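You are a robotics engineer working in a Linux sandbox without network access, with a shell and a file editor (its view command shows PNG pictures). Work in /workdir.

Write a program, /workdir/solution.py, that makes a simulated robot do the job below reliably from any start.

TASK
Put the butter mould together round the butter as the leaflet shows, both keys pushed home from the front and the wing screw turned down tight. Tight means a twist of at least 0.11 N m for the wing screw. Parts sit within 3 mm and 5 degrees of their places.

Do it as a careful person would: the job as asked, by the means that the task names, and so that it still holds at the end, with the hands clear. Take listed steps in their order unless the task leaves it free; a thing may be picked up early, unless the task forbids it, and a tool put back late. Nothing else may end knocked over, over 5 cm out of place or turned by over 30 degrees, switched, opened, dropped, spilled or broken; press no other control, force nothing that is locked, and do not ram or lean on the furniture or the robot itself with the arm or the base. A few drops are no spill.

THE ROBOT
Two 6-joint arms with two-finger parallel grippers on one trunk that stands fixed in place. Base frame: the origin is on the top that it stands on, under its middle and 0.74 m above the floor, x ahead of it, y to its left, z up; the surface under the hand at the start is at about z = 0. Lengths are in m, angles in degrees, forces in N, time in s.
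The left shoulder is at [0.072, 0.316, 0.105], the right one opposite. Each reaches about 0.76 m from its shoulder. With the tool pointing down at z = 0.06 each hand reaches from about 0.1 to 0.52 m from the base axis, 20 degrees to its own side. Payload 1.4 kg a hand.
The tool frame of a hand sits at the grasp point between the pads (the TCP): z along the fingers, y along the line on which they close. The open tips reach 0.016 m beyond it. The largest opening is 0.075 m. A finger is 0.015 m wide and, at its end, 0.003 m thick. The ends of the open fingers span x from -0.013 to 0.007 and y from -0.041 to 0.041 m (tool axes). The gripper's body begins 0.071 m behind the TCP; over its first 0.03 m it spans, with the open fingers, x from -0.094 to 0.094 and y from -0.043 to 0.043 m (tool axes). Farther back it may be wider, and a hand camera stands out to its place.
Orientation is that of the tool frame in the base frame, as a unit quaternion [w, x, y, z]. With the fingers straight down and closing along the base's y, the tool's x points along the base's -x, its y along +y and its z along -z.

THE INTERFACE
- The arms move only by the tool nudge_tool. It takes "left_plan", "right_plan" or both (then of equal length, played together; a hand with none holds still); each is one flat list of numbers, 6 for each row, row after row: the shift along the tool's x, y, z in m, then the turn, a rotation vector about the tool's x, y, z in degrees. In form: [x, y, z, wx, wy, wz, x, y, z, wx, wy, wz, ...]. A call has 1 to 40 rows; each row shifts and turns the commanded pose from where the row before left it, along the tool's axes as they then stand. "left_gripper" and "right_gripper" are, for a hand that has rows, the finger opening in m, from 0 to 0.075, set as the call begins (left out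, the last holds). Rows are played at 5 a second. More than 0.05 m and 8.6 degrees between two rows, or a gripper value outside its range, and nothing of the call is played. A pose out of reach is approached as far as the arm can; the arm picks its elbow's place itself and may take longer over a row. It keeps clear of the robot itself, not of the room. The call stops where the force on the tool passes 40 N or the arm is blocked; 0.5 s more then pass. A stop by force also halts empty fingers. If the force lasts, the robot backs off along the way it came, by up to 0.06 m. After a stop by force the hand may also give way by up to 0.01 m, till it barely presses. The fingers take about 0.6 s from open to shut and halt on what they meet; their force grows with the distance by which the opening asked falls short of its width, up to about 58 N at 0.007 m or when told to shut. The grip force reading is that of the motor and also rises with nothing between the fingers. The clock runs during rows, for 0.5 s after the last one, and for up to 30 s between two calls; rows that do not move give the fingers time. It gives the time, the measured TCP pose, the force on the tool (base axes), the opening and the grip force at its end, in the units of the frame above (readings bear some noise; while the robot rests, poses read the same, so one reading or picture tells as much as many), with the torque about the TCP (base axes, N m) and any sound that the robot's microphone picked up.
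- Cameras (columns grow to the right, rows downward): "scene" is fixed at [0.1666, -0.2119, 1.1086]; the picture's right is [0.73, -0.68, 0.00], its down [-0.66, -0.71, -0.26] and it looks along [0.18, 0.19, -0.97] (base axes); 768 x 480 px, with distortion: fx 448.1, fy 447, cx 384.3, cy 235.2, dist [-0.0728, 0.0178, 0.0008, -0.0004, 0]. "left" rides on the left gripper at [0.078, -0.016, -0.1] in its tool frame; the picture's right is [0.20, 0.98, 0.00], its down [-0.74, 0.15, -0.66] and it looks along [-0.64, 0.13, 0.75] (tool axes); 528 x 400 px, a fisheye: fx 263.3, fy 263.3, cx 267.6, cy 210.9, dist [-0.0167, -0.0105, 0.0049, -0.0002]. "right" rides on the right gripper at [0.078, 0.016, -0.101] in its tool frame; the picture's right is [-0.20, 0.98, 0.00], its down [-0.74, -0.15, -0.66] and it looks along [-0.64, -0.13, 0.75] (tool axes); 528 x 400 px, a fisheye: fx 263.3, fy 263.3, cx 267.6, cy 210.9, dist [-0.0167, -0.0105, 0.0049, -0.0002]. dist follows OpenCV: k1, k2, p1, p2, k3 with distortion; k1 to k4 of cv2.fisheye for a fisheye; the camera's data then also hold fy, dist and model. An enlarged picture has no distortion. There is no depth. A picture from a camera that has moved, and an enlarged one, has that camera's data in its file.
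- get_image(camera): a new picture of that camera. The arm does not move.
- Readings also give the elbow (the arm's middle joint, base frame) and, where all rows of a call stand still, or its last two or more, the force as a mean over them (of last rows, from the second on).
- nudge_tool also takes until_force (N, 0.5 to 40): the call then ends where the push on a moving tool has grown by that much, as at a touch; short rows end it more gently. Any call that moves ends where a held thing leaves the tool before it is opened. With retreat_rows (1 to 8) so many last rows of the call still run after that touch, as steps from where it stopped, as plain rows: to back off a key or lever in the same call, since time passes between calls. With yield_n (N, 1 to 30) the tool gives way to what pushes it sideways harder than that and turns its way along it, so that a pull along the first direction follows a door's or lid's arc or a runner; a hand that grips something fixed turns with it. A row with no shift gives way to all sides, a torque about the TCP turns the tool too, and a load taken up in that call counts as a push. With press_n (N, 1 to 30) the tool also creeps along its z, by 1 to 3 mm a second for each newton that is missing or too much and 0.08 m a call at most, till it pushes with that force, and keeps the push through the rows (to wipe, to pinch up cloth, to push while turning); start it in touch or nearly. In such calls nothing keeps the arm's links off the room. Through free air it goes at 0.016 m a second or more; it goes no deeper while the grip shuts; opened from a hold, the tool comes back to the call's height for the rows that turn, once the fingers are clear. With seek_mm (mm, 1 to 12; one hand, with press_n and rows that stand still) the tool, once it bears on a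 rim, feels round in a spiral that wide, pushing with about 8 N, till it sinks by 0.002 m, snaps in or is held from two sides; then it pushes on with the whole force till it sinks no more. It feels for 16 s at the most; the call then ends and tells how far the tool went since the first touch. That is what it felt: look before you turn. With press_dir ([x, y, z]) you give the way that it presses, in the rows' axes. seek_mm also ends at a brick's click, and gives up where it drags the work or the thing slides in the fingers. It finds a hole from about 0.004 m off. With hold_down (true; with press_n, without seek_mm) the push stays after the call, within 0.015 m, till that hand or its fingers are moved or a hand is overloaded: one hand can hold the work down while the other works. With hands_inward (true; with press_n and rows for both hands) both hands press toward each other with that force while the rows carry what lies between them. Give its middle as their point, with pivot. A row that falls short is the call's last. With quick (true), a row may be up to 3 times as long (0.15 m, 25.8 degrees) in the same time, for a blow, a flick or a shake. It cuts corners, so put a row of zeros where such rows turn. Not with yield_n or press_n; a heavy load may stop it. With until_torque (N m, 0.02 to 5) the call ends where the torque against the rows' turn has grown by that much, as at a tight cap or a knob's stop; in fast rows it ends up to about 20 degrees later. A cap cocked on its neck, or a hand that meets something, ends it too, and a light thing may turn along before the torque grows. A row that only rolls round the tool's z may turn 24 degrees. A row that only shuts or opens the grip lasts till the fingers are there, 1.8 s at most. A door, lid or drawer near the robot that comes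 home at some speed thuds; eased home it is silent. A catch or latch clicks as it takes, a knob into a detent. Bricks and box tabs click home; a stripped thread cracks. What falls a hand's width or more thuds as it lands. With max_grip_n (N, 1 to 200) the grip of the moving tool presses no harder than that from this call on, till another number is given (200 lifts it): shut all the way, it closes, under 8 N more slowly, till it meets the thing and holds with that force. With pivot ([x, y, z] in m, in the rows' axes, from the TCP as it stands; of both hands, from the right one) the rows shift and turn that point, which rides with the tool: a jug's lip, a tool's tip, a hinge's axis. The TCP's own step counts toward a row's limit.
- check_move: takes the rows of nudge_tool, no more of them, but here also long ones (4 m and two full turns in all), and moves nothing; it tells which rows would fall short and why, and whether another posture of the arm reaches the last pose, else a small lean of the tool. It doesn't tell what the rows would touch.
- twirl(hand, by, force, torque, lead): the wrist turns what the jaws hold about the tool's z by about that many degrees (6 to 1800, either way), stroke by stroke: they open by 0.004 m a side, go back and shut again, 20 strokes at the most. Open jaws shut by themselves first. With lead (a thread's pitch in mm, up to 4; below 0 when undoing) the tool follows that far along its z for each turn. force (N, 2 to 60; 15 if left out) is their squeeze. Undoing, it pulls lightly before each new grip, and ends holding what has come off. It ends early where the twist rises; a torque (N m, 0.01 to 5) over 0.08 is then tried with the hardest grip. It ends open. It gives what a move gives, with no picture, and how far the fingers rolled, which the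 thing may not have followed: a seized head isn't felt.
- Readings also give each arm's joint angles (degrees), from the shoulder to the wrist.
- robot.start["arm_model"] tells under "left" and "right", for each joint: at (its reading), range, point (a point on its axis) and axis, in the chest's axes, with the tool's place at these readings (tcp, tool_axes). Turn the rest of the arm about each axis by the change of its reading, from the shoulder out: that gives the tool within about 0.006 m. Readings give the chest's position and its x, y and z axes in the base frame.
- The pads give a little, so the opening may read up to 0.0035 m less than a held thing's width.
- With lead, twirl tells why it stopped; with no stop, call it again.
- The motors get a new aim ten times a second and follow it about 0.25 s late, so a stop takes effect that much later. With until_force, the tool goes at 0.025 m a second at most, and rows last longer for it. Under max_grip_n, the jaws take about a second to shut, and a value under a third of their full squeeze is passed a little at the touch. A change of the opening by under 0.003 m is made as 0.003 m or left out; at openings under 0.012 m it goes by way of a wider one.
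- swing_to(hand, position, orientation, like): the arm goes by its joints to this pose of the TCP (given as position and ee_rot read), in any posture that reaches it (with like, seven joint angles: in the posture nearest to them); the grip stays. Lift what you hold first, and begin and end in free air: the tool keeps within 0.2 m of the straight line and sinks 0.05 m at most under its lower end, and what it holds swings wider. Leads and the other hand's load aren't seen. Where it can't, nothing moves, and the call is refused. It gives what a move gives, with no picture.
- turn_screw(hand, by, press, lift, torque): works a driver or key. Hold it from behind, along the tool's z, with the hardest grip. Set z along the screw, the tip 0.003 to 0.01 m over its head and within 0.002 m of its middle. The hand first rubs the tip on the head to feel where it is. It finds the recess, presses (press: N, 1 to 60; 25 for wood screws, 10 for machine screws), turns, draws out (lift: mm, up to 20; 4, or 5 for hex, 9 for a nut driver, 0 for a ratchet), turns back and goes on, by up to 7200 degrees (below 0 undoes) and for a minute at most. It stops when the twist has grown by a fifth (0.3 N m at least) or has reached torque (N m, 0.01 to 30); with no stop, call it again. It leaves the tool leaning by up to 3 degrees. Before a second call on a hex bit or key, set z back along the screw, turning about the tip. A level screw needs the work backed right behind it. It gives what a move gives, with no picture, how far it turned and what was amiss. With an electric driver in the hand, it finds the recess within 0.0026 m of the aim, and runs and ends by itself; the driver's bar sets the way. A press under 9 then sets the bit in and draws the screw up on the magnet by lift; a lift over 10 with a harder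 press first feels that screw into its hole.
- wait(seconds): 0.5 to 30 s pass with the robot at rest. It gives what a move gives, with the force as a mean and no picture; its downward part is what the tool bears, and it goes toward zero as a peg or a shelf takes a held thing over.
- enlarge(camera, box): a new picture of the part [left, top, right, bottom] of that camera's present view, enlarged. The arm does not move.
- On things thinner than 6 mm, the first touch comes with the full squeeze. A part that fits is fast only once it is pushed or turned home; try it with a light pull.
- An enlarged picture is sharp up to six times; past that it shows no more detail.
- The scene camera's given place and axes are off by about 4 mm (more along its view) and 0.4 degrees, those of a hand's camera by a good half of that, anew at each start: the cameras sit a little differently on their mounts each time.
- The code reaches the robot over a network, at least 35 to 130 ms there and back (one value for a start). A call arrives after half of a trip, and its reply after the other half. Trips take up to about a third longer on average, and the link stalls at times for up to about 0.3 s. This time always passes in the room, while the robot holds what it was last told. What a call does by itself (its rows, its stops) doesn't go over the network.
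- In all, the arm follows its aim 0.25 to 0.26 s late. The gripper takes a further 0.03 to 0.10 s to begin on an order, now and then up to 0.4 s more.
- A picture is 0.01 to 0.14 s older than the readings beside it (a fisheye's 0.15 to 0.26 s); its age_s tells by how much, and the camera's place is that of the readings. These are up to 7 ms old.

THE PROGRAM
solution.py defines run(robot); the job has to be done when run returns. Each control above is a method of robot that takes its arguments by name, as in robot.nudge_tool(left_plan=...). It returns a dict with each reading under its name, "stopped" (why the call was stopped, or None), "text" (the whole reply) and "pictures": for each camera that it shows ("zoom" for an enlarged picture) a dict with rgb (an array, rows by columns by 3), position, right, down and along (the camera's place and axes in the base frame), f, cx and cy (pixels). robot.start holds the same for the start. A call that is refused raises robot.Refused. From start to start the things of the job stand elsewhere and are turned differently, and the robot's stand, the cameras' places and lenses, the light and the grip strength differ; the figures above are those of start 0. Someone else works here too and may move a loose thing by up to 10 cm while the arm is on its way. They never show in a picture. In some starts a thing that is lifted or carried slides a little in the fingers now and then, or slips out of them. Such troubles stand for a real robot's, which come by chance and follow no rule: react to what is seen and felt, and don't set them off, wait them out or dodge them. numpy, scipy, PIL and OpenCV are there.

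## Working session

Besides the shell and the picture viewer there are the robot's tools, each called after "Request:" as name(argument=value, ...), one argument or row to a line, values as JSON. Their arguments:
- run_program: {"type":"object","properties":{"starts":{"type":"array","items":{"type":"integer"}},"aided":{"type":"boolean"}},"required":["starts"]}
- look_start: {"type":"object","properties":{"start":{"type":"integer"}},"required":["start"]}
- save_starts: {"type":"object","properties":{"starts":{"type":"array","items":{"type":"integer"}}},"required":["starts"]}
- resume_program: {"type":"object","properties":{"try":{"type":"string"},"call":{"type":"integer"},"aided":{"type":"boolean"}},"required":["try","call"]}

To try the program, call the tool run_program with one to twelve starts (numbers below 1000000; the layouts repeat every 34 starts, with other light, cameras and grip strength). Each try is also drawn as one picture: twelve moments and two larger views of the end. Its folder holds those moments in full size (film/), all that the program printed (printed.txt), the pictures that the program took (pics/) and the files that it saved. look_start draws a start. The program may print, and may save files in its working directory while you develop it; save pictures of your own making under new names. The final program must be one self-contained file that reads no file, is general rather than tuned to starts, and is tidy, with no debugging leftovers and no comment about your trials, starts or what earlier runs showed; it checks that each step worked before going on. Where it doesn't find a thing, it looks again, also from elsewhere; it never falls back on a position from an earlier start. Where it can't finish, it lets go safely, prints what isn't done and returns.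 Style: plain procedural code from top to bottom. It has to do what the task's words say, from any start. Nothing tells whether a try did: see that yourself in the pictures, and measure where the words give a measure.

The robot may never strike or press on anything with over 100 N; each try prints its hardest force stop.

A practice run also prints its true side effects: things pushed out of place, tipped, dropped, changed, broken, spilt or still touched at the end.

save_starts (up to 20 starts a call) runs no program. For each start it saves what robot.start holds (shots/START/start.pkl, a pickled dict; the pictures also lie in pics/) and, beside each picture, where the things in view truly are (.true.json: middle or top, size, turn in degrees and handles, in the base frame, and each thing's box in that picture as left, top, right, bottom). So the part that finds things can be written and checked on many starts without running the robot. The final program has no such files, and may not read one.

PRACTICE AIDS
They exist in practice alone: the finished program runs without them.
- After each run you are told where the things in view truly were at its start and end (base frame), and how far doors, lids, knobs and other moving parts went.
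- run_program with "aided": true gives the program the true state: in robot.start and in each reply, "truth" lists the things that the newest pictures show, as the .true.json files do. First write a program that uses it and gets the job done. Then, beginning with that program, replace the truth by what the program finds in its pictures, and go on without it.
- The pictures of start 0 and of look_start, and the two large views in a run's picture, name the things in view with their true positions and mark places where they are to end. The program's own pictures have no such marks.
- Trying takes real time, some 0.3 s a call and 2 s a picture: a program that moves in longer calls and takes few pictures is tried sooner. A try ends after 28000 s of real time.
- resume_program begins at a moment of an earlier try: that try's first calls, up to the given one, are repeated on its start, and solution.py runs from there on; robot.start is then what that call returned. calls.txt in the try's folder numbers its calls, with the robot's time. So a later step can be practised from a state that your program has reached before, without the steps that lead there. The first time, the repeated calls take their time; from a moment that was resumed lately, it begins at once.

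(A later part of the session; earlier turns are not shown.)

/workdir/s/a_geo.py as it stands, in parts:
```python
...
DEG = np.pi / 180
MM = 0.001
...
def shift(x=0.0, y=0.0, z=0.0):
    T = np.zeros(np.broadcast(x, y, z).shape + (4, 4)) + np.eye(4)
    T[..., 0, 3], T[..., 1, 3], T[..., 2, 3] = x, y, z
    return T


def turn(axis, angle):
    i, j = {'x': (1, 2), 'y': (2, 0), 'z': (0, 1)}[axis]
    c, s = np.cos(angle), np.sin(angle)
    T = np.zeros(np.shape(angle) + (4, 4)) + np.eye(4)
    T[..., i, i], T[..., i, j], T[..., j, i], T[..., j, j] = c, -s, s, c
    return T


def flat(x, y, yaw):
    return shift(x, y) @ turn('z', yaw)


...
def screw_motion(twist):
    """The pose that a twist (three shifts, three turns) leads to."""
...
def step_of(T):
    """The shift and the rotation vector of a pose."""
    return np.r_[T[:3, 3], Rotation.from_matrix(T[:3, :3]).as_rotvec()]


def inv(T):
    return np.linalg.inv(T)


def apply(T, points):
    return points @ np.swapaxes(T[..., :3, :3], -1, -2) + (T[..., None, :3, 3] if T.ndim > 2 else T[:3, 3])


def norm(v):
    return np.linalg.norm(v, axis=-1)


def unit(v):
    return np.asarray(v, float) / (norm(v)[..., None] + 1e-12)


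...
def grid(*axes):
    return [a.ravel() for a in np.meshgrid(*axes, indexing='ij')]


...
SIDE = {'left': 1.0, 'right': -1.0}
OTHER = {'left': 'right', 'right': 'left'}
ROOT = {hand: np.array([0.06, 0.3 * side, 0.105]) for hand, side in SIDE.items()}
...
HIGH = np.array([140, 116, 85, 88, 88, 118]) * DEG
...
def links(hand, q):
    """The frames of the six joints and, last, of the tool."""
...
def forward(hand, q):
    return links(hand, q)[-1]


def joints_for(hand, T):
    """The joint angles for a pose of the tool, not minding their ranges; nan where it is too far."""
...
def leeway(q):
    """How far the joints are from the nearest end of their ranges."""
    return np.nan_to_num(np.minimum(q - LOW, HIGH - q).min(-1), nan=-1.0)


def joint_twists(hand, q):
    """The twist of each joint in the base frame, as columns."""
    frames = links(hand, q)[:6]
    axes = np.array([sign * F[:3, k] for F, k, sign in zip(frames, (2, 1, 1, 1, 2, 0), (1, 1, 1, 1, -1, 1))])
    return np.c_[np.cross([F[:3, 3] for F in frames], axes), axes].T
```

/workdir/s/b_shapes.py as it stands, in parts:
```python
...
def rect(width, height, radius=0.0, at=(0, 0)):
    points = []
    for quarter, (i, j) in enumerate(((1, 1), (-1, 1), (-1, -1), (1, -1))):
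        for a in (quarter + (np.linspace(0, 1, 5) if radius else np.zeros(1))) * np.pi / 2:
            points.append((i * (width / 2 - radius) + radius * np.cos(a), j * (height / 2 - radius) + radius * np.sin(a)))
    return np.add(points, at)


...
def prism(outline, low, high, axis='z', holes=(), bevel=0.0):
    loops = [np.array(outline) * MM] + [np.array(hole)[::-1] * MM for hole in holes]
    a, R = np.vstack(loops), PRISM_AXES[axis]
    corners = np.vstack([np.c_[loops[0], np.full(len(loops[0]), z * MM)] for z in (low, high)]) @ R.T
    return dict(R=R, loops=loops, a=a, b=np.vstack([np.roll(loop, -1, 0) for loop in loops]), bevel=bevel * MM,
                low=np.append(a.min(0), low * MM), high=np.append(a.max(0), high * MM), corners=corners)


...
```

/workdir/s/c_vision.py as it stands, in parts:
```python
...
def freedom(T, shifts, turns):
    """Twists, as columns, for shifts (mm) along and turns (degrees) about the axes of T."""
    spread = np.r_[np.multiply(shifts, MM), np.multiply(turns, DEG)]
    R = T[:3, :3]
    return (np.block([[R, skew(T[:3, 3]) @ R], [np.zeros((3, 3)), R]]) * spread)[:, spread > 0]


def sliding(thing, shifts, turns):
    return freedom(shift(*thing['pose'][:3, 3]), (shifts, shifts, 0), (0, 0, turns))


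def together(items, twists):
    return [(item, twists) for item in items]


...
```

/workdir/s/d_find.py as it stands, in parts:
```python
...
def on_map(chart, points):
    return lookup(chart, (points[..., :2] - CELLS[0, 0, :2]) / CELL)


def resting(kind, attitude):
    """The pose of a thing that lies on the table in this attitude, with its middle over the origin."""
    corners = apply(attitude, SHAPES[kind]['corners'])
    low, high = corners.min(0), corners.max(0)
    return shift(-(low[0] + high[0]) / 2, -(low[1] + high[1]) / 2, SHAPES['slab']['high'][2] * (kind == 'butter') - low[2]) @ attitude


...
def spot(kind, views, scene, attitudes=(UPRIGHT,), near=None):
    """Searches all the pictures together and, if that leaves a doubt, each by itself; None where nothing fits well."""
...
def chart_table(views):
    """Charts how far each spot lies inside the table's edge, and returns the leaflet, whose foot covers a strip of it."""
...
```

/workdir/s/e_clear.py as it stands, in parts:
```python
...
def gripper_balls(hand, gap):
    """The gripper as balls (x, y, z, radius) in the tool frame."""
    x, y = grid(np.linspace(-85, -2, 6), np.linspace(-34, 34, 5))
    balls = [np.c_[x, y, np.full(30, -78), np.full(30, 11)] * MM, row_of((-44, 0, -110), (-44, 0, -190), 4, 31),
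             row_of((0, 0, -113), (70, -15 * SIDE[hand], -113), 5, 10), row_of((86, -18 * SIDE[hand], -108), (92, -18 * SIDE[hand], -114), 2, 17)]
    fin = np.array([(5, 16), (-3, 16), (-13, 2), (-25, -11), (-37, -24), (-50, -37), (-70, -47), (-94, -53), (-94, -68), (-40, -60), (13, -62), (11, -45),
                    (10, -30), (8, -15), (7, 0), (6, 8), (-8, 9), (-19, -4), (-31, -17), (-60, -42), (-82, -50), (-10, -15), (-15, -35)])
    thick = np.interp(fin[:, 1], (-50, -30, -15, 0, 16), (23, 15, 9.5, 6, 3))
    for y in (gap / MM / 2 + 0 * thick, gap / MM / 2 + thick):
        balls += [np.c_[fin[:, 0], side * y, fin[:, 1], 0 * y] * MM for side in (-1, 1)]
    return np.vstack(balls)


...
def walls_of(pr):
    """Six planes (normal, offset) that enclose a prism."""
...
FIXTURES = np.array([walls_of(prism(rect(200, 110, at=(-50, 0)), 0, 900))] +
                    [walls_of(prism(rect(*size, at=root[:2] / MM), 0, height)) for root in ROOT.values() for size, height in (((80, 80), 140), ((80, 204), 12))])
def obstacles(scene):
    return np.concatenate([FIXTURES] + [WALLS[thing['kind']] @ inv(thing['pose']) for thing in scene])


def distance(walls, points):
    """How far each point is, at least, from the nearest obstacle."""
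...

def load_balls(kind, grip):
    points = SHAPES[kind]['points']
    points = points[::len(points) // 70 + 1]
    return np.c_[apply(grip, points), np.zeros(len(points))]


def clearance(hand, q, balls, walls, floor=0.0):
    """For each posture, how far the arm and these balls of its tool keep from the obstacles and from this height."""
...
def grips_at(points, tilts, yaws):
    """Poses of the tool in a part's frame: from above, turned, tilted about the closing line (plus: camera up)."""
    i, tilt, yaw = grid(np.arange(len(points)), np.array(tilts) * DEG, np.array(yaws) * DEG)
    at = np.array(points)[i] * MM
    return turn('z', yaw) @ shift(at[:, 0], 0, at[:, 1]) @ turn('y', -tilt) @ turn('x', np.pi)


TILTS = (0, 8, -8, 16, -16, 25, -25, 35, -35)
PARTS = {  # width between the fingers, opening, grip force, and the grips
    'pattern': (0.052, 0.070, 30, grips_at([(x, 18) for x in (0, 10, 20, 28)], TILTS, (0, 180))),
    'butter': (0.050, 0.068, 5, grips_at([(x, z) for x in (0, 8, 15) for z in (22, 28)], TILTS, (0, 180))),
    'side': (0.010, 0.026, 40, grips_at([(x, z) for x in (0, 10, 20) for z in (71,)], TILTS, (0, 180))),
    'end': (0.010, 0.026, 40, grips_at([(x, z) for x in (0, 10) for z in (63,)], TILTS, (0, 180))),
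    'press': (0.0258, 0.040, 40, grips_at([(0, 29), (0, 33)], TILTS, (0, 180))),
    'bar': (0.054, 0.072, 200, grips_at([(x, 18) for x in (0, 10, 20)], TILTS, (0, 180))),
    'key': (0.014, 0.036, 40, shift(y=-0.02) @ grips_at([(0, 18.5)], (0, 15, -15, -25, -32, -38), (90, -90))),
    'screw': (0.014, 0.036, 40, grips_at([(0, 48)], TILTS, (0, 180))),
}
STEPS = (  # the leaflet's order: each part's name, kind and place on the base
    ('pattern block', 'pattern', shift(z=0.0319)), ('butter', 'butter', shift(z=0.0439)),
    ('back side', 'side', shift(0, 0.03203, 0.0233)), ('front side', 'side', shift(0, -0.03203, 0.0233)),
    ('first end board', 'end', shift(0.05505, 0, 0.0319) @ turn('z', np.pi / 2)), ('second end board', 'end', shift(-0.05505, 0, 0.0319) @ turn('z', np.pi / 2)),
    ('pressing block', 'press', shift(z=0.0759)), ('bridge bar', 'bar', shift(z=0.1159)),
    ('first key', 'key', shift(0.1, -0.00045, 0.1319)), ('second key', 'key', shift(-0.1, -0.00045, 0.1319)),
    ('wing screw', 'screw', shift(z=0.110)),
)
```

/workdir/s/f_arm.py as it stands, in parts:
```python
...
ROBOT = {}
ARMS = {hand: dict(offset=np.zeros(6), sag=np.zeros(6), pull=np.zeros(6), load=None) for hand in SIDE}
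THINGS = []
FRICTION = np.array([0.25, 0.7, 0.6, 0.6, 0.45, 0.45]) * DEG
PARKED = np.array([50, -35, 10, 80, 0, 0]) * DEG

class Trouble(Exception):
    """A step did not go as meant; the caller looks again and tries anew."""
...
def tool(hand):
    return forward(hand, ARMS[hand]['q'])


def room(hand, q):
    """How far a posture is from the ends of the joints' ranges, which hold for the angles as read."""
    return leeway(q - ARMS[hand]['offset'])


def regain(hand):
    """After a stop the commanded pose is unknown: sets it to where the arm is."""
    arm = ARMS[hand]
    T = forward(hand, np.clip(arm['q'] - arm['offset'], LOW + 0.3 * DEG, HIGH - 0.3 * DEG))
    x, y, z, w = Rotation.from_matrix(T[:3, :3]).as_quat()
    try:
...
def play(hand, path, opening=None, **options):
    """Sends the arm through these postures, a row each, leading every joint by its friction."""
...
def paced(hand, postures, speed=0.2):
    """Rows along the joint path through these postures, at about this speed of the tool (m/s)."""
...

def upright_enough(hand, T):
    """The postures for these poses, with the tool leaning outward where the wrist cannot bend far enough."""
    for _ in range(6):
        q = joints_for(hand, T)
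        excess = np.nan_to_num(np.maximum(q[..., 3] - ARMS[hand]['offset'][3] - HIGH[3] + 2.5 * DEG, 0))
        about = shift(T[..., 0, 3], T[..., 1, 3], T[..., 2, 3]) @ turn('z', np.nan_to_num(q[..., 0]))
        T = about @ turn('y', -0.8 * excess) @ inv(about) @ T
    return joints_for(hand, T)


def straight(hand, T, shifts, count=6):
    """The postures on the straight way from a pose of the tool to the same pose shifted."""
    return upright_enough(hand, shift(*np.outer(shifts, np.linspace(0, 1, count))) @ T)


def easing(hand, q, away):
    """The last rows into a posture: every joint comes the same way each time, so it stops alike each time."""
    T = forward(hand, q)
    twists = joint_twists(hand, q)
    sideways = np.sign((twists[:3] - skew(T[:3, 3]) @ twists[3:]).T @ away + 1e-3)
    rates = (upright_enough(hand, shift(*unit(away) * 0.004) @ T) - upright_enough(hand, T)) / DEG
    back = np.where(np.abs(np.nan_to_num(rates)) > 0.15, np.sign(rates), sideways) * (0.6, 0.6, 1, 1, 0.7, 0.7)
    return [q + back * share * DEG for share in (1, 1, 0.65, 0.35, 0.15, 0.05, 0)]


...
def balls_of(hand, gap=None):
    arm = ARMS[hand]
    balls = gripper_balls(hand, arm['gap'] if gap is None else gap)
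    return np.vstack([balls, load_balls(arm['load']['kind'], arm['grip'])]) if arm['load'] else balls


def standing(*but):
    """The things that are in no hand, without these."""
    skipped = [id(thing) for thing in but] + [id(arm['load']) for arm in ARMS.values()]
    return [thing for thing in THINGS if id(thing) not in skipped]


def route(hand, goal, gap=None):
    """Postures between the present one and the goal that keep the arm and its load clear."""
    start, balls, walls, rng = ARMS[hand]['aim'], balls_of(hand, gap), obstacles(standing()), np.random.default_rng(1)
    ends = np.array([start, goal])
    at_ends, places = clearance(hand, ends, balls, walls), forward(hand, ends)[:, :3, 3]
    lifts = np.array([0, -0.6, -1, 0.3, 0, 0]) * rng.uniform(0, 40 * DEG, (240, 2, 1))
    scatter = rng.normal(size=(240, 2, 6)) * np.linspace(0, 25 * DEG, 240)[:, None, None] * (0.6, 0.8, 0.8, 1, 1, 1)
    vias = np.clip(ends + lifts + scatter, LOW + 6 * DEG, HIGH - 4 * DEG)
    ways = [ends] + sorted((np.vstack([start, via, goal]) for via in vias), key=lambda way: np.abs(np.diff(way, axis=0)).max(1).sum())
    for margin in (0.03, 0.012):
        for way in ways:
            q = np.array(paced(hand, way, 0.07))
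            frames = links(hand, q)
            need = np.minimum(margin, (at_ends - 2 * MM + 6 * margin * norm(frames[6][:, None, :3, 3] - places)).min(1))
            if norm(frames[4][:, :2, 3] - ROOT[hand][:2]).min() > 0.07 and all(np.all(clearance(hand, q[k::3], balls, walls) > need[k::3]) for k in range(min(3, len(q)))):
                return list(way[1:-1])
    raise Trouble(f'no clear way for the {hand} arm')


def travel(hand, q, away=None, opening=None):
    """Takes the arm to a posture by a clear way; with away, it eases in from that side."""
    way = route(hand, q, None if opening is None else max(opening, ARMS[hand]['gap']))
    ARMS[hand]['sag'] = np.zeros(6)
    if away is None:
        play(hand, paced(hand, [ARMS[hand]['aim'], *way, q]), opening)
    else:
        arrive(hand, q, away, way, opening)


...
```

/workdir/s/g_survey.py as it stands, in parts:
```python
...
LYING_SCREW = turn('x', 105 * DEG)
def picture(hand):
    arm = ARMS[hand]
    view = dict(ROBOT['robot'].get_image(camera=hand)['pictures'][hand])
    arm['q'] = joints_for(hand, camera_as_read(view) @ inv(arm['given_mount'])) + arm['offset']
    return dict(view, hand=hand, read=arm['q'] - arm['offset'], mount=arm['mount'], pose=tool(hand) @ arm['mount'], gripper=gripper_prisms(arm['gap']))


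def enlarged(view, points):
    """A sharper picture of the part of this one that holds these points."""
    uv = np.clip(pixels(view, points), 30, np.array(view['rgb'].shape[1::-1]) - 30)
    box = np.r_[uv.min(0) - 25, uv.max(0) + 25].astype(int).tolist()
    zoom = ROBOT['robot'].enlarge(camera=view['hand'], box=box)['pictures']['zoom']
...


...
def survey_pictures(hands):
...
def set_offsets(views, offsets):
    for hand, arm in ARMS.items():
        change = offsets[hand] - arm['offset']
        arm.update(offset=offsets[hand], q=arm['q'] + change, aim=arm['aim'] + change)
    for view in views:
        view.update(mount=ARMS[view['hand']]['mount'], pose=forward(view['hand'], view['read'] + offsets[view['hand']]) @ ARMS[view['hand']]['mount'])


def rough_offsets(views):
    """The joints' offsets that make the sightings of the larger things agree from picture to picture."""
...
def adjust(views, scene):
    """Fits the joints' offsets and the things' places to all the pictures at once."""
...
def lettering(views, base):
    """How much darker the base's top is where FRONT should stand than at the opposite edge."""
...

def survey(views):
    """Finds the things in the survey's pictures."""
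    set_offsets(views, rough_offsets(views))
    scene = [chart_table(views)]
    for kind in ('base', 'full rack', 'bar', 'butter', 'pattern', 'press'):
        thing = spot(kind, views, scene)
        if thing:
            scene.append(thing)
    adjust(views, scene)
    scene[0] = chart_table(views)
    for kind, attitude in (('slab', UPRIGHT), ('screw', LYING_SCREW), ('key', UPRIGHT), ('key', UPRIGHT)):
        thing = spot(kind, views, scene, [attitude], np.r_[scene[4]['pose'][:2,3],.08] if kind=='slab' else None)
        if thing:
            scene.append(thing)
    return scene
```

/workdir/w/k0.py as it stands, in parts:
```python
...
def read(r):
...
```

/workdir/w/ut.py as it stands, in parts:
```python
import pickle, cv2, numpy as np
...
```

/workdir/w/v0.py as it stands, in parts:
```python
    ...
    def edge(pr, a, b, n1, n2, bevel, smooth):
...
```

```bash
cd /workdir; python3 - <<'E'
s=open('s/e_clear.py').read()
s=s.replace("""        balls += [np.c_[fin[:, 0], side * y, fin[:, 1], 0 * y] * MM for side in (-1, 1)]""",
"""        balls += [np.c_[fin[:, 0], side * y, fin[:, 1], np.where(fin[:, 1] > 10, -3, 0)] * MM for side in (-1, 1)]""")
s=s.replace("""def load_balls(kind, grip):
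    points = SHAPES[kind]['points']
    points = points[::len(points) // 70 + 1]
    return np.c_[apply(grip, points), np.zeros(len(points))]
""","""def load_balls(kind, held):
    points = SHAPES[kind]['points']
    points = points[::len(points) // 70 + 1]
    return np.c_[apply(held, points), np.zeros(len(points))]


def arm_walls(hand, q):
    \"\"\"An arm as an obstacle for the other one.\"\"\"
    frames = links(hand, q)
    boxes = ((1, rect(90, 90), 0, 310), (2, rect(400, 90, at=(160, 0)), -30, 105), (6, rect(205, 130, at=(5, 0)), -200, 16))
    return np.array([walls_of(prism(*box)) @ inv(frames[k]) for k, *box in boxes])
""")
s=s[:s.index('TILTS = ')]+'''TILTS = (0, 8, -8, 16, -16, 25, -25, 35, -35)
PARTS = {  # width between the fingers, opening, grip force, and the grips
    'pattern': dict(width=0.052, opening=0.075, force=40, grips=grips_at([(x, 18.5) for x in (0, 28, 33, 38)], TILTS + (12,), (0, 180))),
    'butter': dict(width=0.050, opening=0.072, force=5, grips=grips_at([(x, z) for x in (0, 6, 12) for z in (24, 30)], TILTS, (0, 180))),
    'side': dict(width=0.010, opening=0.028, force=200, grips=grips_at([(x, 70) for x in (0, 10, 20)], TILTS, (0, 180))),
    'end': dict(width=0.010, opening=0.028, force=200, grips=grips_at([(x, 61) for x in (0, 10, -10, -20)], TILTS, (0, 180))),
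    'press': dict(width=0.0258, opening=0.046, force=200, grips=grips_at([(0, 30), (0, 35)], TILTS, (0, 180))),
    'bar': dict(width=0.054, opening=0.075, force=200, grips=grips_at([(x, 18.5) for x in (0, 10, 20)], TILTS, (0, 180))),
    'key': dict(width=0.014, opening=0.036, force=200, grips=np.concatenate([shift(y=y) @ grips_at([(0, 19.5)], (0, 15, -15, -27, -33, -38), (90, -90)) for y in (-0.018, -0.025)])),
    'screw': dict(width=0.014, opening=0.036, force=200, grips=grips_at([(0, 50)], TILTS, (0, 180))),
}


def step(name, kind, place, hover, near, let_go=-1.5):
    """A part's place on the base, with two stations on the way there and the height at which it is let go (mm)."""
    turns = {'key': [0], 'screw': range(0, 360, 30)}.get(kind, [0, 180])
    return dict(name=name, kind=kind, places=flat(place[0] * MM, place[1] * MM, (place[3] + np.array(turns)) * DEG) @ shift(z=place[2] * MM),
                hover=np.array(hover) * MM, near=np.array(near) * MM, let_go=let_go * MM)


STEPS = (
    step('pattern block', 'pattern', (0, 0, 31.9, 0), (0, 0, 30), (0, 0, 10.5)),
    step('butter', 'butter', (0, 0, 43.9, 0), (0, 0, 25), (0, 0, 4)),
    step('back side', 'side', (0, 32.03, 23.3, 0), (0, 10, 66), (0, 0, 11.5), 1),
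    step('front side', 'side', (0, -32.03, 23.3, 0), (0, -10, 66), (0, 0, 11.5), 1),
    step('first end board', 'end', (55.05, 0, 31.9, 90), (0, 0, 72), (0, 0, 59), 3),
    step('second end board', 'end', (-55.05, 0, 31.9, 90), (0, 0, 72), (0, 0, 59), 3),
    step('pressing block', 'press', (0, 0, 75.9, 0), (0, 0, 32), (0, 0, 15), 0),
    step('bridge bar', 'bar', (0, 0, 115.9, 0), (0, 0, 60), (0, 0, 43.5)),
    step('first key', 'key', (100, -0.45, 131.9, 0), (0, -50, 18), (0, -37, 1.2)),
    step('second key', 'key', (-100, -0.45, 131.9, 0), (0, -50, 18), (0, -37, 1.2)),
    step('wing screw', 'screw', (0, 0, 125, 0), (0, 0, 25), (0, 0, 10)),
)
'''
open('s/e_clear.py','w').write(s)

s=open('s/f_arm.py').read()
s=s.replace("dict(offset=np.zeros(6), sag","dict(offset=np.zeros(6), usual=np.zeros(6), sag")
s=s.replace("PARKED = np.array([50, -35, 10, 80, 0, 0]) * DEG","PARKED = np.array([25, -30, 10, 80, 0, 0]) * DEG\nUP = np.array([0, 0, 1.0])")
s=s.replace('''def room(hand, q):
    """How far a posture is from the ends of the joints' ranges, which hold for the angles as read."""
    return leeway(q - ARMS[hand]['offset'])
''','''def room(hand, q):
    """How far a posture is from a stretched arm and from the ends of the joints' ranges, which hold for the angles as read."""
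    return np.fmin(leeway(q - ARMS[hand]['offset']), (q[..., 2] + 60 * DEG) / 3)


def set_offset(hand, offset):
    """Sets by how much the joints truly differ from their readings."""
    arm = ARMS[hand]
    arm.update(q=arm['q'] + offset - arm['offset'], aim=arm['aim'] + offset - arm['offset'], offset=offset)
''')
a=s.index('def upright_enough'); b=s.index('def straight')
s=s[:a]+'''def upright_enough(hand, T):
    """The postures for these poses, with the tool leaning outward where the wrist cannot bend or the arm cannot reach far enough."""
    at = T[..., None, :3, 3]
    about = shift(*np.moveaxis(at, -1, 0)) @ turn('z', np.arctan2(at[..., 1] - ROOT[hand][1], at[..., 0] - ROOT[hand][0]))
    q = joints_for(hand, about @ turn('y', -np.arange(0, 50, 0.5) * DEG) @ inv(about) @ T[..., None, :, :])
    fine = (q[..., 3] - ARMS[hand]['offset'][3] < HIGH[3] - 1.2 * DEG) & (q[..., 2] > -62 * DEG)
    if not fine.any(-1).all():
        raise Trouble(f'a pose is beyond the {hand} arm')
    return np.take_along_axis(q, fine.argmax(-1)[..., None, None], -2)[..., 0, :]


'''+s[b:]
a=s.index('def straight'); b=s.index('def easing')
s=s[:a]+'''def slide(hand, goal, speed=0.04):
    """Takes the tool to a pose on the straight way."""
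    T = forward(hand, ARMS[hand]['aim'])
    way = step_of(inv(T) @ goal)
    poses = np.array([T @ shift(*way[:3] * share) @ screw_motion(np.r_[0, 0, 0, way[3:] * share]) for share in np.linspace(0, 1, 7)])
    play(hand, paced(hand, upright_enough(hand, poses), speed))


def move_by(hand, shifts, speed=0.06):
    slide(hand, shift(*shifts) @ forward(hand, ARMS[hand]['aim']), speed)


'''+s[b:]
s=s.replace("""    rates = (upright_enough(hand, shift(*unit(away) * 0.004) @ T) - upright_enough(hand, T)) / DEG
    back = np.where(np.abs(np.nan_to_num(rates)) > 0.15, np.sign(rates), sideways) * (0.6, 0.6, 1, 1, 0.7, 0.7)
""","""    rates = np.nan_to_num(joints_for(hand, shift(*unit(away) * 0.004) @ T) - q) / DEG
    back = np.where(np.abs(rates) > 0.15, np.sign(rates), sideways) * (0.6, 0.6, 1, 1, 0.7, 0.7)
""")
s=s.replace("load_balls(arm['load']['kind'], arm['grip'])","load_balls(arm['load']['kind'], arm['held'])")
s=s.replace("""    start, balls, walls, rng = ARMS[hand]['aim'], balls_of(hand, gap), obstacles(standing()), np.random.default_rng(1)
""","""    start, balls, rng = ARMS[hand]['aim'], balls_of(hand, gap), np.random.default_rng(1)
    walls = np.concatenate([obstacles(standing()), arm_walls(OTHER[hand], ARMS[OTHER[hand]]['q'])])
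""")
s=s.replace("""    way = route(hand, q, None if opening is None else max(opening, ARMS[hand]['gap']))
    ARMS[hand]['sag'] = np.zeros(6)
""","""    set_offset(hand, ARMS[hand]['usual'])
    way = route(hand, q, None if opening is None else max(opening, ARMS[hand]['gap']))
    ARMS[hand]['sag'] = np.zeros(6)
""")
open('s/f_arm.py','w').write(s)

s=open('s/g_survey.py').read()
s=s.replace("""    for hand, arm in ARMS.items():
        change = offsets[hand] - arm['offset']
        arm.update(offset=offsets[hand], q=arm['q'] + change, aim=arm['aim'] + change)
""","""    for hand, arm in ARMS.items():
        arm['usual'] = offsets[hand]
        set_offset(hand, offsets[hand])
""")
s=s.replace("""    return dict(view, hand=hand,""","""    if arm['load']:
        arm['load']['pose'] = tool(hand) @ arm['held']
    return dict(view, hand=hand,""")
s=s[:s.index('def survey(views)')]+'''def of_kind(kind):
    return [thing for thing in THINGS if thing['kind'] == kind]


def note(kind, views, attitudes=(UPRIGHT,), near=None):
    thing = spot(kind, views, THINGS, attitudes, near)
    if thing:
        THINGS.append(thing)
    return thing


def survey():
    """Looks over the table with both hands and notes the things on it."""
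    for hand in SIDE:
        move_by(hand, 0.12 * UP, 0.15)
    views = survey_pictures(SIDE)
    set_offsets(views, rough_offsets(views))
    THINGS.append(chart_table(views))
    for kind in ('base', 'full rack', 'bar', 'butter', 'pattern', 'press'):
        note(kind, views)
    adjust(views, THINGS)
    THINGS[0] = chart_table(views)
    for butter in of_kind('butter'):
        if not note('slab', views, near=np.r_[butter['pose'][:2, 3], 0.08]):
            THINGS.append(dict(kind='slab', pose=shift(z=-butter['pose'][2, 3]) @ butter['pose']))
    lying = note('screw', views, [LYING_SCREW])
    note('key', views)
    note('key', views)
    for rack in of_kind('full rack'):
        rack['kind'] = 'rack'
        for kind, y, _ in RACK_SLOTS + (() if lying else (('screw', 80.7, 0),)):
            THINGS.append(dict(kind=kind, pose=rack['pose'] @ shift(0, y * MM, 5 * MM), on=rack))
    for base in of_kind('base'):
        if lettering(views, base) < 0:
            base['pose'] = base['pose'] @ turn('z', np.pi)
'''
open('s/g_survey.py','w').write(s)
E
cat > s/h_look.py <<'E'


# ---------------------------------------------------------------- looking from close by

JOINT_PLAY = np.array([0.7, 0.6, 0.6, 0.7, 1.0, 1.0]) * DEG


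def group_of(thing):
    """The carrier that a thing stands on, or the thing itself, and all that stands on it."""
    root = thing.get('on', thing)
    return [root] + [other for other in THINGS if other.get('on') is root]


def own_freedom(thing, shifts, turns):
    return [(thing, freedom(thing['pose'] @ shift(*SHAPES[thing['kind']]['body'].mean(0)), shifts, turns))]


def in_fingers(hand, size):
    return [(ARMS[hand]['load'], freedom(tool(hand), np.multiply((3, 1.5, 3), size), np.multiply((1.5, 4, 2), size)))]


def look(hand, subject=None, rough=False, loose=0.0):
    """Fits a picture: the arm's true posture, where the subject stands, and how the load sits in the fingers.

    With rough, the subject may be a good way off; loose tells how far it may be from its place on its carrier."""
    arm, views = ARMS[hand], [picture(hand)]
    load = [arm['load']] if arm['load'] else []
    group = group_of(subject) if subject else []
    fitted = group[:1] + [thing for thing in group[1:] if thing is subject]
    offset = arm['offset']

    def doubts(size):
        joints = together(views + load, joint_twists(hand, arm['q']) * JOINT_PLAY)
        own = [own_freedom(subject, np.multiply((1, 1, 0.6), loose), np.multiply((0.8, 0.8, 0.8), loose))] if loose else []
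        return [joints] + ([together(group, sliding(group[0], 3 * size, 1.5 * size))] if group else []) + own

    if rough and fitted:
        offset = offset + JOINT_PLAY * fit(views, fitted, THINGS, doubts(2.5), (13, 9, 5, 3), (2.5, 1.5))[0]
    if load:
        before = load[0].get('match', 1.0)
        fit(views, load, THINGS, [in_fingers(hand, 0.4)], tolerances=(1.5, 0.8))
        if load[0]['match'] < before - 0.12:
            fit(views, load, THINGS, [in_fingers(hand, 2.0)], (13, 9, 5, 3), (2.5, 1.5))
    close_up = (load or [subject])[0]
    views.append(enlarged(views[0], apply(close_up['pose'], SHAPES[close_up['kind']]['corners'])))
    offset = offset + JOINT_PLAY * fit(views, fitted + load, THINGS, doubts(1) + [in_fingers(hand, 0.5) for _ in load], tolerances=(4, 2, 1, 0.6))[0]
    set_offset(hand, offset)
    if load:
        arm['held'] = views[0]['mount'] @ inv(views[0]['pose']) @ load[0]['pose']
        load[0]['pose'] = tool(hand) @ arm['held']
    return views


def misplacement(kind, pose, goal):
    """How far each corner of a thing is from where it should be, in the goal's axes."""
    low, high = SHAPES[kind]['low'], SHAPES[kind]['high']
    corners = np.transpose(grid(*zip(low, high)))
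    return apply(inv(goal) @ pose, corners) - corners
E
cat > s/i_plan.py <<'E'


# ---------------------------------------------------------------- choosing hands, grips and spots on the table

def joint_room(hand, T, ways):
    """For each pose of the tool, the postures at these shifts from it, and the least room that the joints have in them."""
    q = joints_for(hand, shift(*np.transpose(ways)).reshape((len(ways),) + (1,) * (T.ndim - 2) + (4, 4)) @ T)
    return q, room(hand, q).min(0)


def merits(hand, T, ways, balls, walls):
    """How good each pose of the tool is, together with these shifts from it; below zero where it cannot be used."""
    q, spare = joint_room(hand, T, ways)
    merit, usable = np.full(spare.shape, -1.0), spare > 2.5 * DEG
    if usable.any():
        clear = clearance(hand, q[:, usable], balls, walls, -0.01).min(0)
        merit[usable] = np.where(clear > 2.5 * MM, 1 + np.minimum(clear / (8 * MM), 1) + np.minimum(spare[usable] / (8 * DEG), 1), -1)
    return merit


def awkwardness(kind):
    """How much each grip is tilted and off the part's middle."""
    grips = PARTS[kind]['grips']
    return 0.8 * np.arccos(np.clip(-grips[:, 2, 2], -1, 1)) + 10 * np.abs(grips[:, 0, 3])


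def releasing_balls(hand, kind):
    return np.vstack([gripper_balls(hand, PARTS[kind]['width'] + extra) for extra in (0, 0.007)])


def taking_merits(hand, part, pose):
    kind = part['kind']
    walls = obstacles(standing(part) + [dict(kind=kind, pose=pose)])
    return merits(hand, pose @ PARTS[kind]['grips'], [0 * UP, 0.02 * UP], gripper_balls(hand, PARTS[kind]['opening']), walls)


def placing_merits(hand, part, base, task, grips):
    """For each way round that the part may lie in its place, and each grip, how well the hand can put it there."""
    ways = np.array([task['let_go'] * UP, task['near']]) @ base['pose'][:3, :3].T
    return merits(hand, base['pose'] @ task['places'][:, None] @ grips, ways, releasing_balls(hand, part['kind']), obstacles(standing(part)))


def free_spots(part, keep_out):
    """Poses on the table with free room round them, and how much there is."""
    x, y, yaw = grid(np.arange(0.16, 0.55, 0.025), np.arange(-0.45, 0.5, 0.025), np.arange(0, 360, 30) * DEG)
    poses = flat(x, y, yaw) @ resting(part['kind'], UPRIGHT)
    half = (SHAPES[part['kind']]['high'] - SHAPES[part['kind']]['low'])[:2] / 2
    points = apply(flat(x, y, yaw), np.c_[np.transpose(grid(np.linspace(-1, 1, 7), (-1, 0, 1))) * half, np.zeros(21)])
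    free = on_map(free_chart(standing(part) + keep_out), points).min(1)
    return poses[free > 0.03], free[free > 0.03]


def free_chart(things):
    """How far each spot of the table is from these things and from the table's edge."""
    return np.minimum(distance(obstacles(things), CELLS + 3 * MM * UP), TABLE['inland'] - 0.02)


def choose_grip(part, base, task):
    """The hand and the grip with which the part can go straight to its place, or None."""
    grips, options = PARTS[part['kind']]['grips'], []
    for hand in SIDE:
        take, give = taking_merits(hand, part, part['pose']), placing_merits(hand, part, base, task, grips).max(0)
        worth = np.where(np.minimum(take, give) > 0, take / 2 + give - awkwardness(part['kind']), -9)
        options.append((worth.max(), hand, grips[worth.argmax()]))
    worth, hand, grip = max(options, key=lambda option: option[0])
    return (hand, grip) if worth > -9 else None


def choose_relay(part, onward, keep_out=()):
    """A hand, a grip and a free spot from which the part can be taken with one of the onward grips (a mask for each hand)."""
    grips = PARTS[part['kind']]['grips']
    poses, free = free_spots(part, list(keep_out))
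    take = {hand: taking_merits(hand, part, part['pose']) - awkwardness(part['kind']) for hand in SIDE}
    spare = {hand: np.minimum(joint_room(hand, poses[:, None] @ grips, [0 * UP, 0.02 * UP])[1] / (8 * DEG), 1.5) for hand in SIDE}
    first = np.max([np.where(take[hand] > 0, spare[hand], -1).max(1) for hand in SIDE], 0)
    second = np.max([np.where(onward[hand], spare[hand], -1).max(1) for hand in SIDE], 0)
    shared = np.min([spare[hand].max(1) for hand in SIDE], 0)
    worth = np.minimum(first, np.maximum(second, 0.2 * shared)) + 6 * free - 0.5 * norm(poses[:, :2, 3] - part['pose'][:2, 3])
    options = []
    for k in [k for k in np.argsort(-worth) if first[k] > 0.4][:40:2]:
        there = {hand: taking_merits(hand, part, poses[k]) for hand in SIDE}
        next_grip = max(np.where(onward[hand], there[hand], 0).max() for hand in SIDE)
        for hand in SIDE:
            both = np.minimum(take[hand], there[hand] - awkwardness(part['kind']))
            if both.max() > 0:
                options.append((worth[k] + both.max() + 2 * next_grip, hand, grips[both.argmax()], poses[k]))
    if not options:
        raise Trouble('no hand can take the part to a free spot')
    return max(options, key=lambda option: option[0])[1:]
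E
cat > w/t12.py <<'E'
exec(open('/workdir/w/env.py').read())
for hand in ('left',):
  mould=[dict(kind='base',pose=np.eye(4))]
  for task in STEPS:
    kind=task['kind']; G=PARTS[kind]['grips']; balls=releasing_balls(hand,kind)
    T=np.array([shift(*w)@task['places'][0]@G for w in (task['let_go']*UP,task['near']/2,task['near'])])
    c=(distance(obstacles(mould)[len(FIXTURES):],apply(T,balls[:,:3]))-balls[:,3]).min((0,2))
    k=np.argsort(-(np.minimum(c/.008,1)-awkwardness(kind)))[:9]
    print(task['name'],(c>.0025).sum(),*[f"[{G[j,0,3]*1e3:.0f},{G[j,1,3]*1e3:.0f},{G[j,2,3]*1e3:.0f} t{np.arcsin(G[j,2,0])/DEG:.0f} y{np.arctan2(G[j,1,0],G[j,0,0])/DEG:.0f} c{c[j]*1e3:.1f}]" for j in k if c[j]>0])
    mould.append(dict(kind=kind,pose=task['places'][0]))
E
python3 w/t12.py
```

```text
pattern block 4 [33,0,18 t16 y0 c2.9] [-33,0,18 t16 y180 c2.9] [38,0,18 t16 y0 c2.9] [-38,0,18 t16 y180 c2.9] [-28,0,18 t16 y180 c1.8] [28,0,18 t16 y0 c1.8]
butter 2 [12,0,30 t0 y0 c6.0] [-12,0,30 t0 y180 c6.0] [12,0,24 t0 y0 c0.9] [-12,0,24 t0 y180 c0.9]
back side 25 [10,0,70 t0 y0 c4.8] [-10,0,70 t0 y180 c4.8] [20,0,70 t0 y0 c5.4] [-20,0,70 t0 y180 c5.4] [0,0,70 t-8 y180 c4.3] [0,0,70 t-8 y0 c4.3] [-10,0,70 t-8 y180 c4.9] [10,0,70 t-8 y0 c4.9] [0,0,70 t-16 y0 c4.6]
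front side 25 [10,0,70 t0 y0 c4.8] [-10,0,70 t0 y180 c4.8] [20,0,70 t0 y0 c5.4] [-20,0,70 t0 y180 c5.4] [0,0,70 t-8 y180 c4.3] [0,0,70 t-8 y0 c4.3] [-10,0,70 t-8 y180 c4.9] [10,0,70 t-8 y0 c4.9] [0,0,70 t-16 y180 c4.6]
first end board 52 [10,0,61 t0 y0 c6.4] [-10,0,61 t0 y180 c6.4] [0,0,61 t0 y0 c5.5] [0,0,61 t0 y180 c5.5] [0,0,61 t-8 y180 c5.9] [0,0,61 t-8 y0 c5.9] [-10,0,61 t-8 y180 c5.9] [10,0,61 t-8 y0 c5.9] [-10,0,61 t-16 y180 c6.2]
second end board 52 [10,0,61 t0 y0 c6.4] [-10,0,61 t0 y180 c6.4] [0,0,61 t0 y0 c5.5] [0,0,61 t0 y180 c5.5] [0,0,61 t-8 y180 c5.9] [0,0,61 t-8 y0 c5.9] [-10,0,61 t-8 y180 c5.9] [10,0,61 t-8 y0 c5.9] [-10,0,61 t-16 y180 c6.2]
pressing block 16 [0,0,35 t0 y0 c7.4] [0,0,35 t0 y180 c7.4] [0,0,30 t-8 y180 c9.8] [0,0,30 t-8 y0 c9.8] [0,0,35 t-8 y180 c10.6] [0,0,35 t-8 y0 c10.6] [0,0,30 t-16 y180 c9.3] [0,0,30 t-16 y0 c9.3] [0,0,35 t-16 y180 c10.6]
bridge bar 42 [0,0,18 t0 y0 c14.1] [0,0,18 t0 y180 c14.1] [10,0,18 t0 y0 c14.1] [-10,0,18 t0 y180 c14.1] [0,0,18 t-8 y0 c14.2] [0,0,18 t-8 y180 c14.2] [0,0,18 t8 y0 c14.1] [0,0,18 t8 y180 c14.1] [20,0,18 t0 y0 c14.1]
first key 13 [0,-25,20 t0 y90 c5.0] [0,-18,20 t0 y90 c4.5] [0,-25,20 t15 y90 c4.8] [0,-18,20 t-15 y90 c4.3] [0,-25,20 t-15 y90 c4.3] [0,-18,20 t15 y90 c3.6] [0,-25,20 t-27 y90 c4.5] [0,-25,20 t-27 y-90 c4.5] [0,-25,20 t-33 y-90 c4.9]
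second key 13 [0,-25,20 t0 y90 c5.0] [0,-18,20 t0 y90 c4.5] [0,-25,20 t15 y90 c4.8] [0,-18,20 t-15 y90 c4.3] [0,-25,20 t-15 y90 c4.3] [0,-18,20 t15 y90 c3.6] [0,-25,20 t-27 y90 c4.5] [0,-25,20 t-27 y-90 c4.5] [0,-25,20 t-33 y-90 c4.9]
wing screw 18 [0,0,50 t0 y0 c28.6] [0,0,50 t0 y180 c28.6] [0,0,50 t8 y0 c28.3] [0,0,50 t8 y180 c28.3] [0,0,50 t-8 y0 c28.1] [0,0,50 t-8 y180 c28.1] [0,0,50 t16 y0 c28.4] [0,0,50 t16 y180 c28.4] [0,0,50 t-16 y0 c27.8]
```

```bash
cd /workdir; cat > w/t.py <<'E'
exec(open('/workdir/w/env.py').read())
mould=[dict(kind='base',pose=np.eye(4))]
for task,xs,zs,ts in ((STEPS[0],range(20,47,3),(18.5,21),range(8,30,3)),(STEPS[1],range(-3,20,3),(24,30,35),range(-12,10,3))):
    kind=task['kind']; balls=releasing_balls('left',kind); balls=balls[balls[:,2]<0.005]
    for z in zs:
        G=grids=grips_at([(x,z) for x in xs],ts,(0,))
        T=np.array([shift(*w)@task['places'][0]@G for w in (0*UP,task['near']/2,task['near'])])
        c=(distance(obstacles(mould[:1])[len(FIXTURES):],apply(T,balls[:,:3]))-balls[:,3]).min((0,2)).reshape(len(xs),-1)
        print(kind,z,'tilts',list(ts)); 
        for x,r in zip(xs,c): print('  ',x,np.round(r*1e3).astype(int))
E
python3 w/t.py
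```

```text
pattern 18.5 tilts [8, 11, 14, 17, 20, 23, 26, 29]
   20 [ -4  -1  -4  -7 -10 -15 -20 -26]
   23 [ -4  -1  -1  -4  -7 -12 -17 -23]
   26 [ -4  -1   2  -1  -4  -9 -14 -20]
   29 [ -4  -1   2   2  -1  -6 -11 -17]
   32 [ -4  -1   2   5   1  -4 -10 -16]
   35 [ -4  -1   2   5   1  -4 -10 -16]
   38 [ -4  -1   2   5   1  -4 -10 -16]
   41 [ -4  -1   2   5   3  -4 -10 -16]
   44 [ -4  -1   2   5   6  -1  -8 -15]
pattern 21 tilts [8, 11, 14, 17, 20, 23, 26, 29]
   20 [ -2  -1  -4  -7 -10 -15 -20 -26]
   23 [ -2   2  -1  -4  -7 -12 -17 -23]
   26 [ -2   2   2  -1  -4  -9 -14 -20]
   29 [ -2   2   5   2  -1  -6 -11 -17]
   32 [ -2   2   5   5   2  -3  -8 -14]
   35 [ -2   2   5   8   4  -1  -7 -13]
   38 [ -2   2   5   8   4  -1  -7 -13]
   41 [ -2   2   5   8   4  -1  -7 -13]
   44 [ -2   2   5   8   6  -1  -7 -13]
butter 24 tilts [-12, -9, -6, -3, 0, 3, 6, 9]
   -3 [ -6  -6  -6  -5  -9 -13 -17 -18]
   0 [ -6  -6  -6  -2  -6 -10 -14 -17]
   3 [ -6  -6  -6  -2  -3  -7 -11 -14]
   6 [ -6  -6  -6  -2   0  -4  -8 -11]
   9 [-6 -6 -6 -2  2 -1 -5 -8]
   12 [-6 -6 -6 -2  2  2 -2 -5]
   15 [-5 -6 -6 -2  2  5  1 -2]
   18 [-2 -6 -6 -2  2  7  4  1]
butter 30 tilts [-12, -9, -6, -3, 0, 3, 6, 9]
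   -3 [ -6  -6  -1  -5  -9 -13 -17 -18]
   0 [ -6  -6  -1  -2  -6 -10 -14 -17]
   3 [ -6  -6  -1   1  -3  -7 -11 -14]
   6 [ -6  -6  -1   4   0  -4  -8 -11]
   9 [-6 -6 -1  4  3 -1 -5 -8]
   12 [-6 -6 -1  4  6  2 -2 -5]
   15 [-5 -6 -1  4  8  5  1 -2]
   18 [-2 -6 -1  4  8  8  4  1]
butter 35 tilts [-12, -9, -6, -3, 0, 3, 6, 9]
   -3 [ -6  -1   0  -5  -9 -13 -17 -18]
   0 [ -6  -1   3  -2  -6 -10 -14 -17]
   3 [ -6  -1   4   1  -3  -7 -11 -14]
   6 [ -6  -1   4   4   0  -4  -8 -11]
   9 [-6 -1  4  7  3 -1 -5 -8]
   12 [-6 -1  4  9  6  2 -2 -5]
   15 [-5 -1  4  9  9  5  1 -2]
   18 [-2 -1  4  9 12  8  4  1]
```

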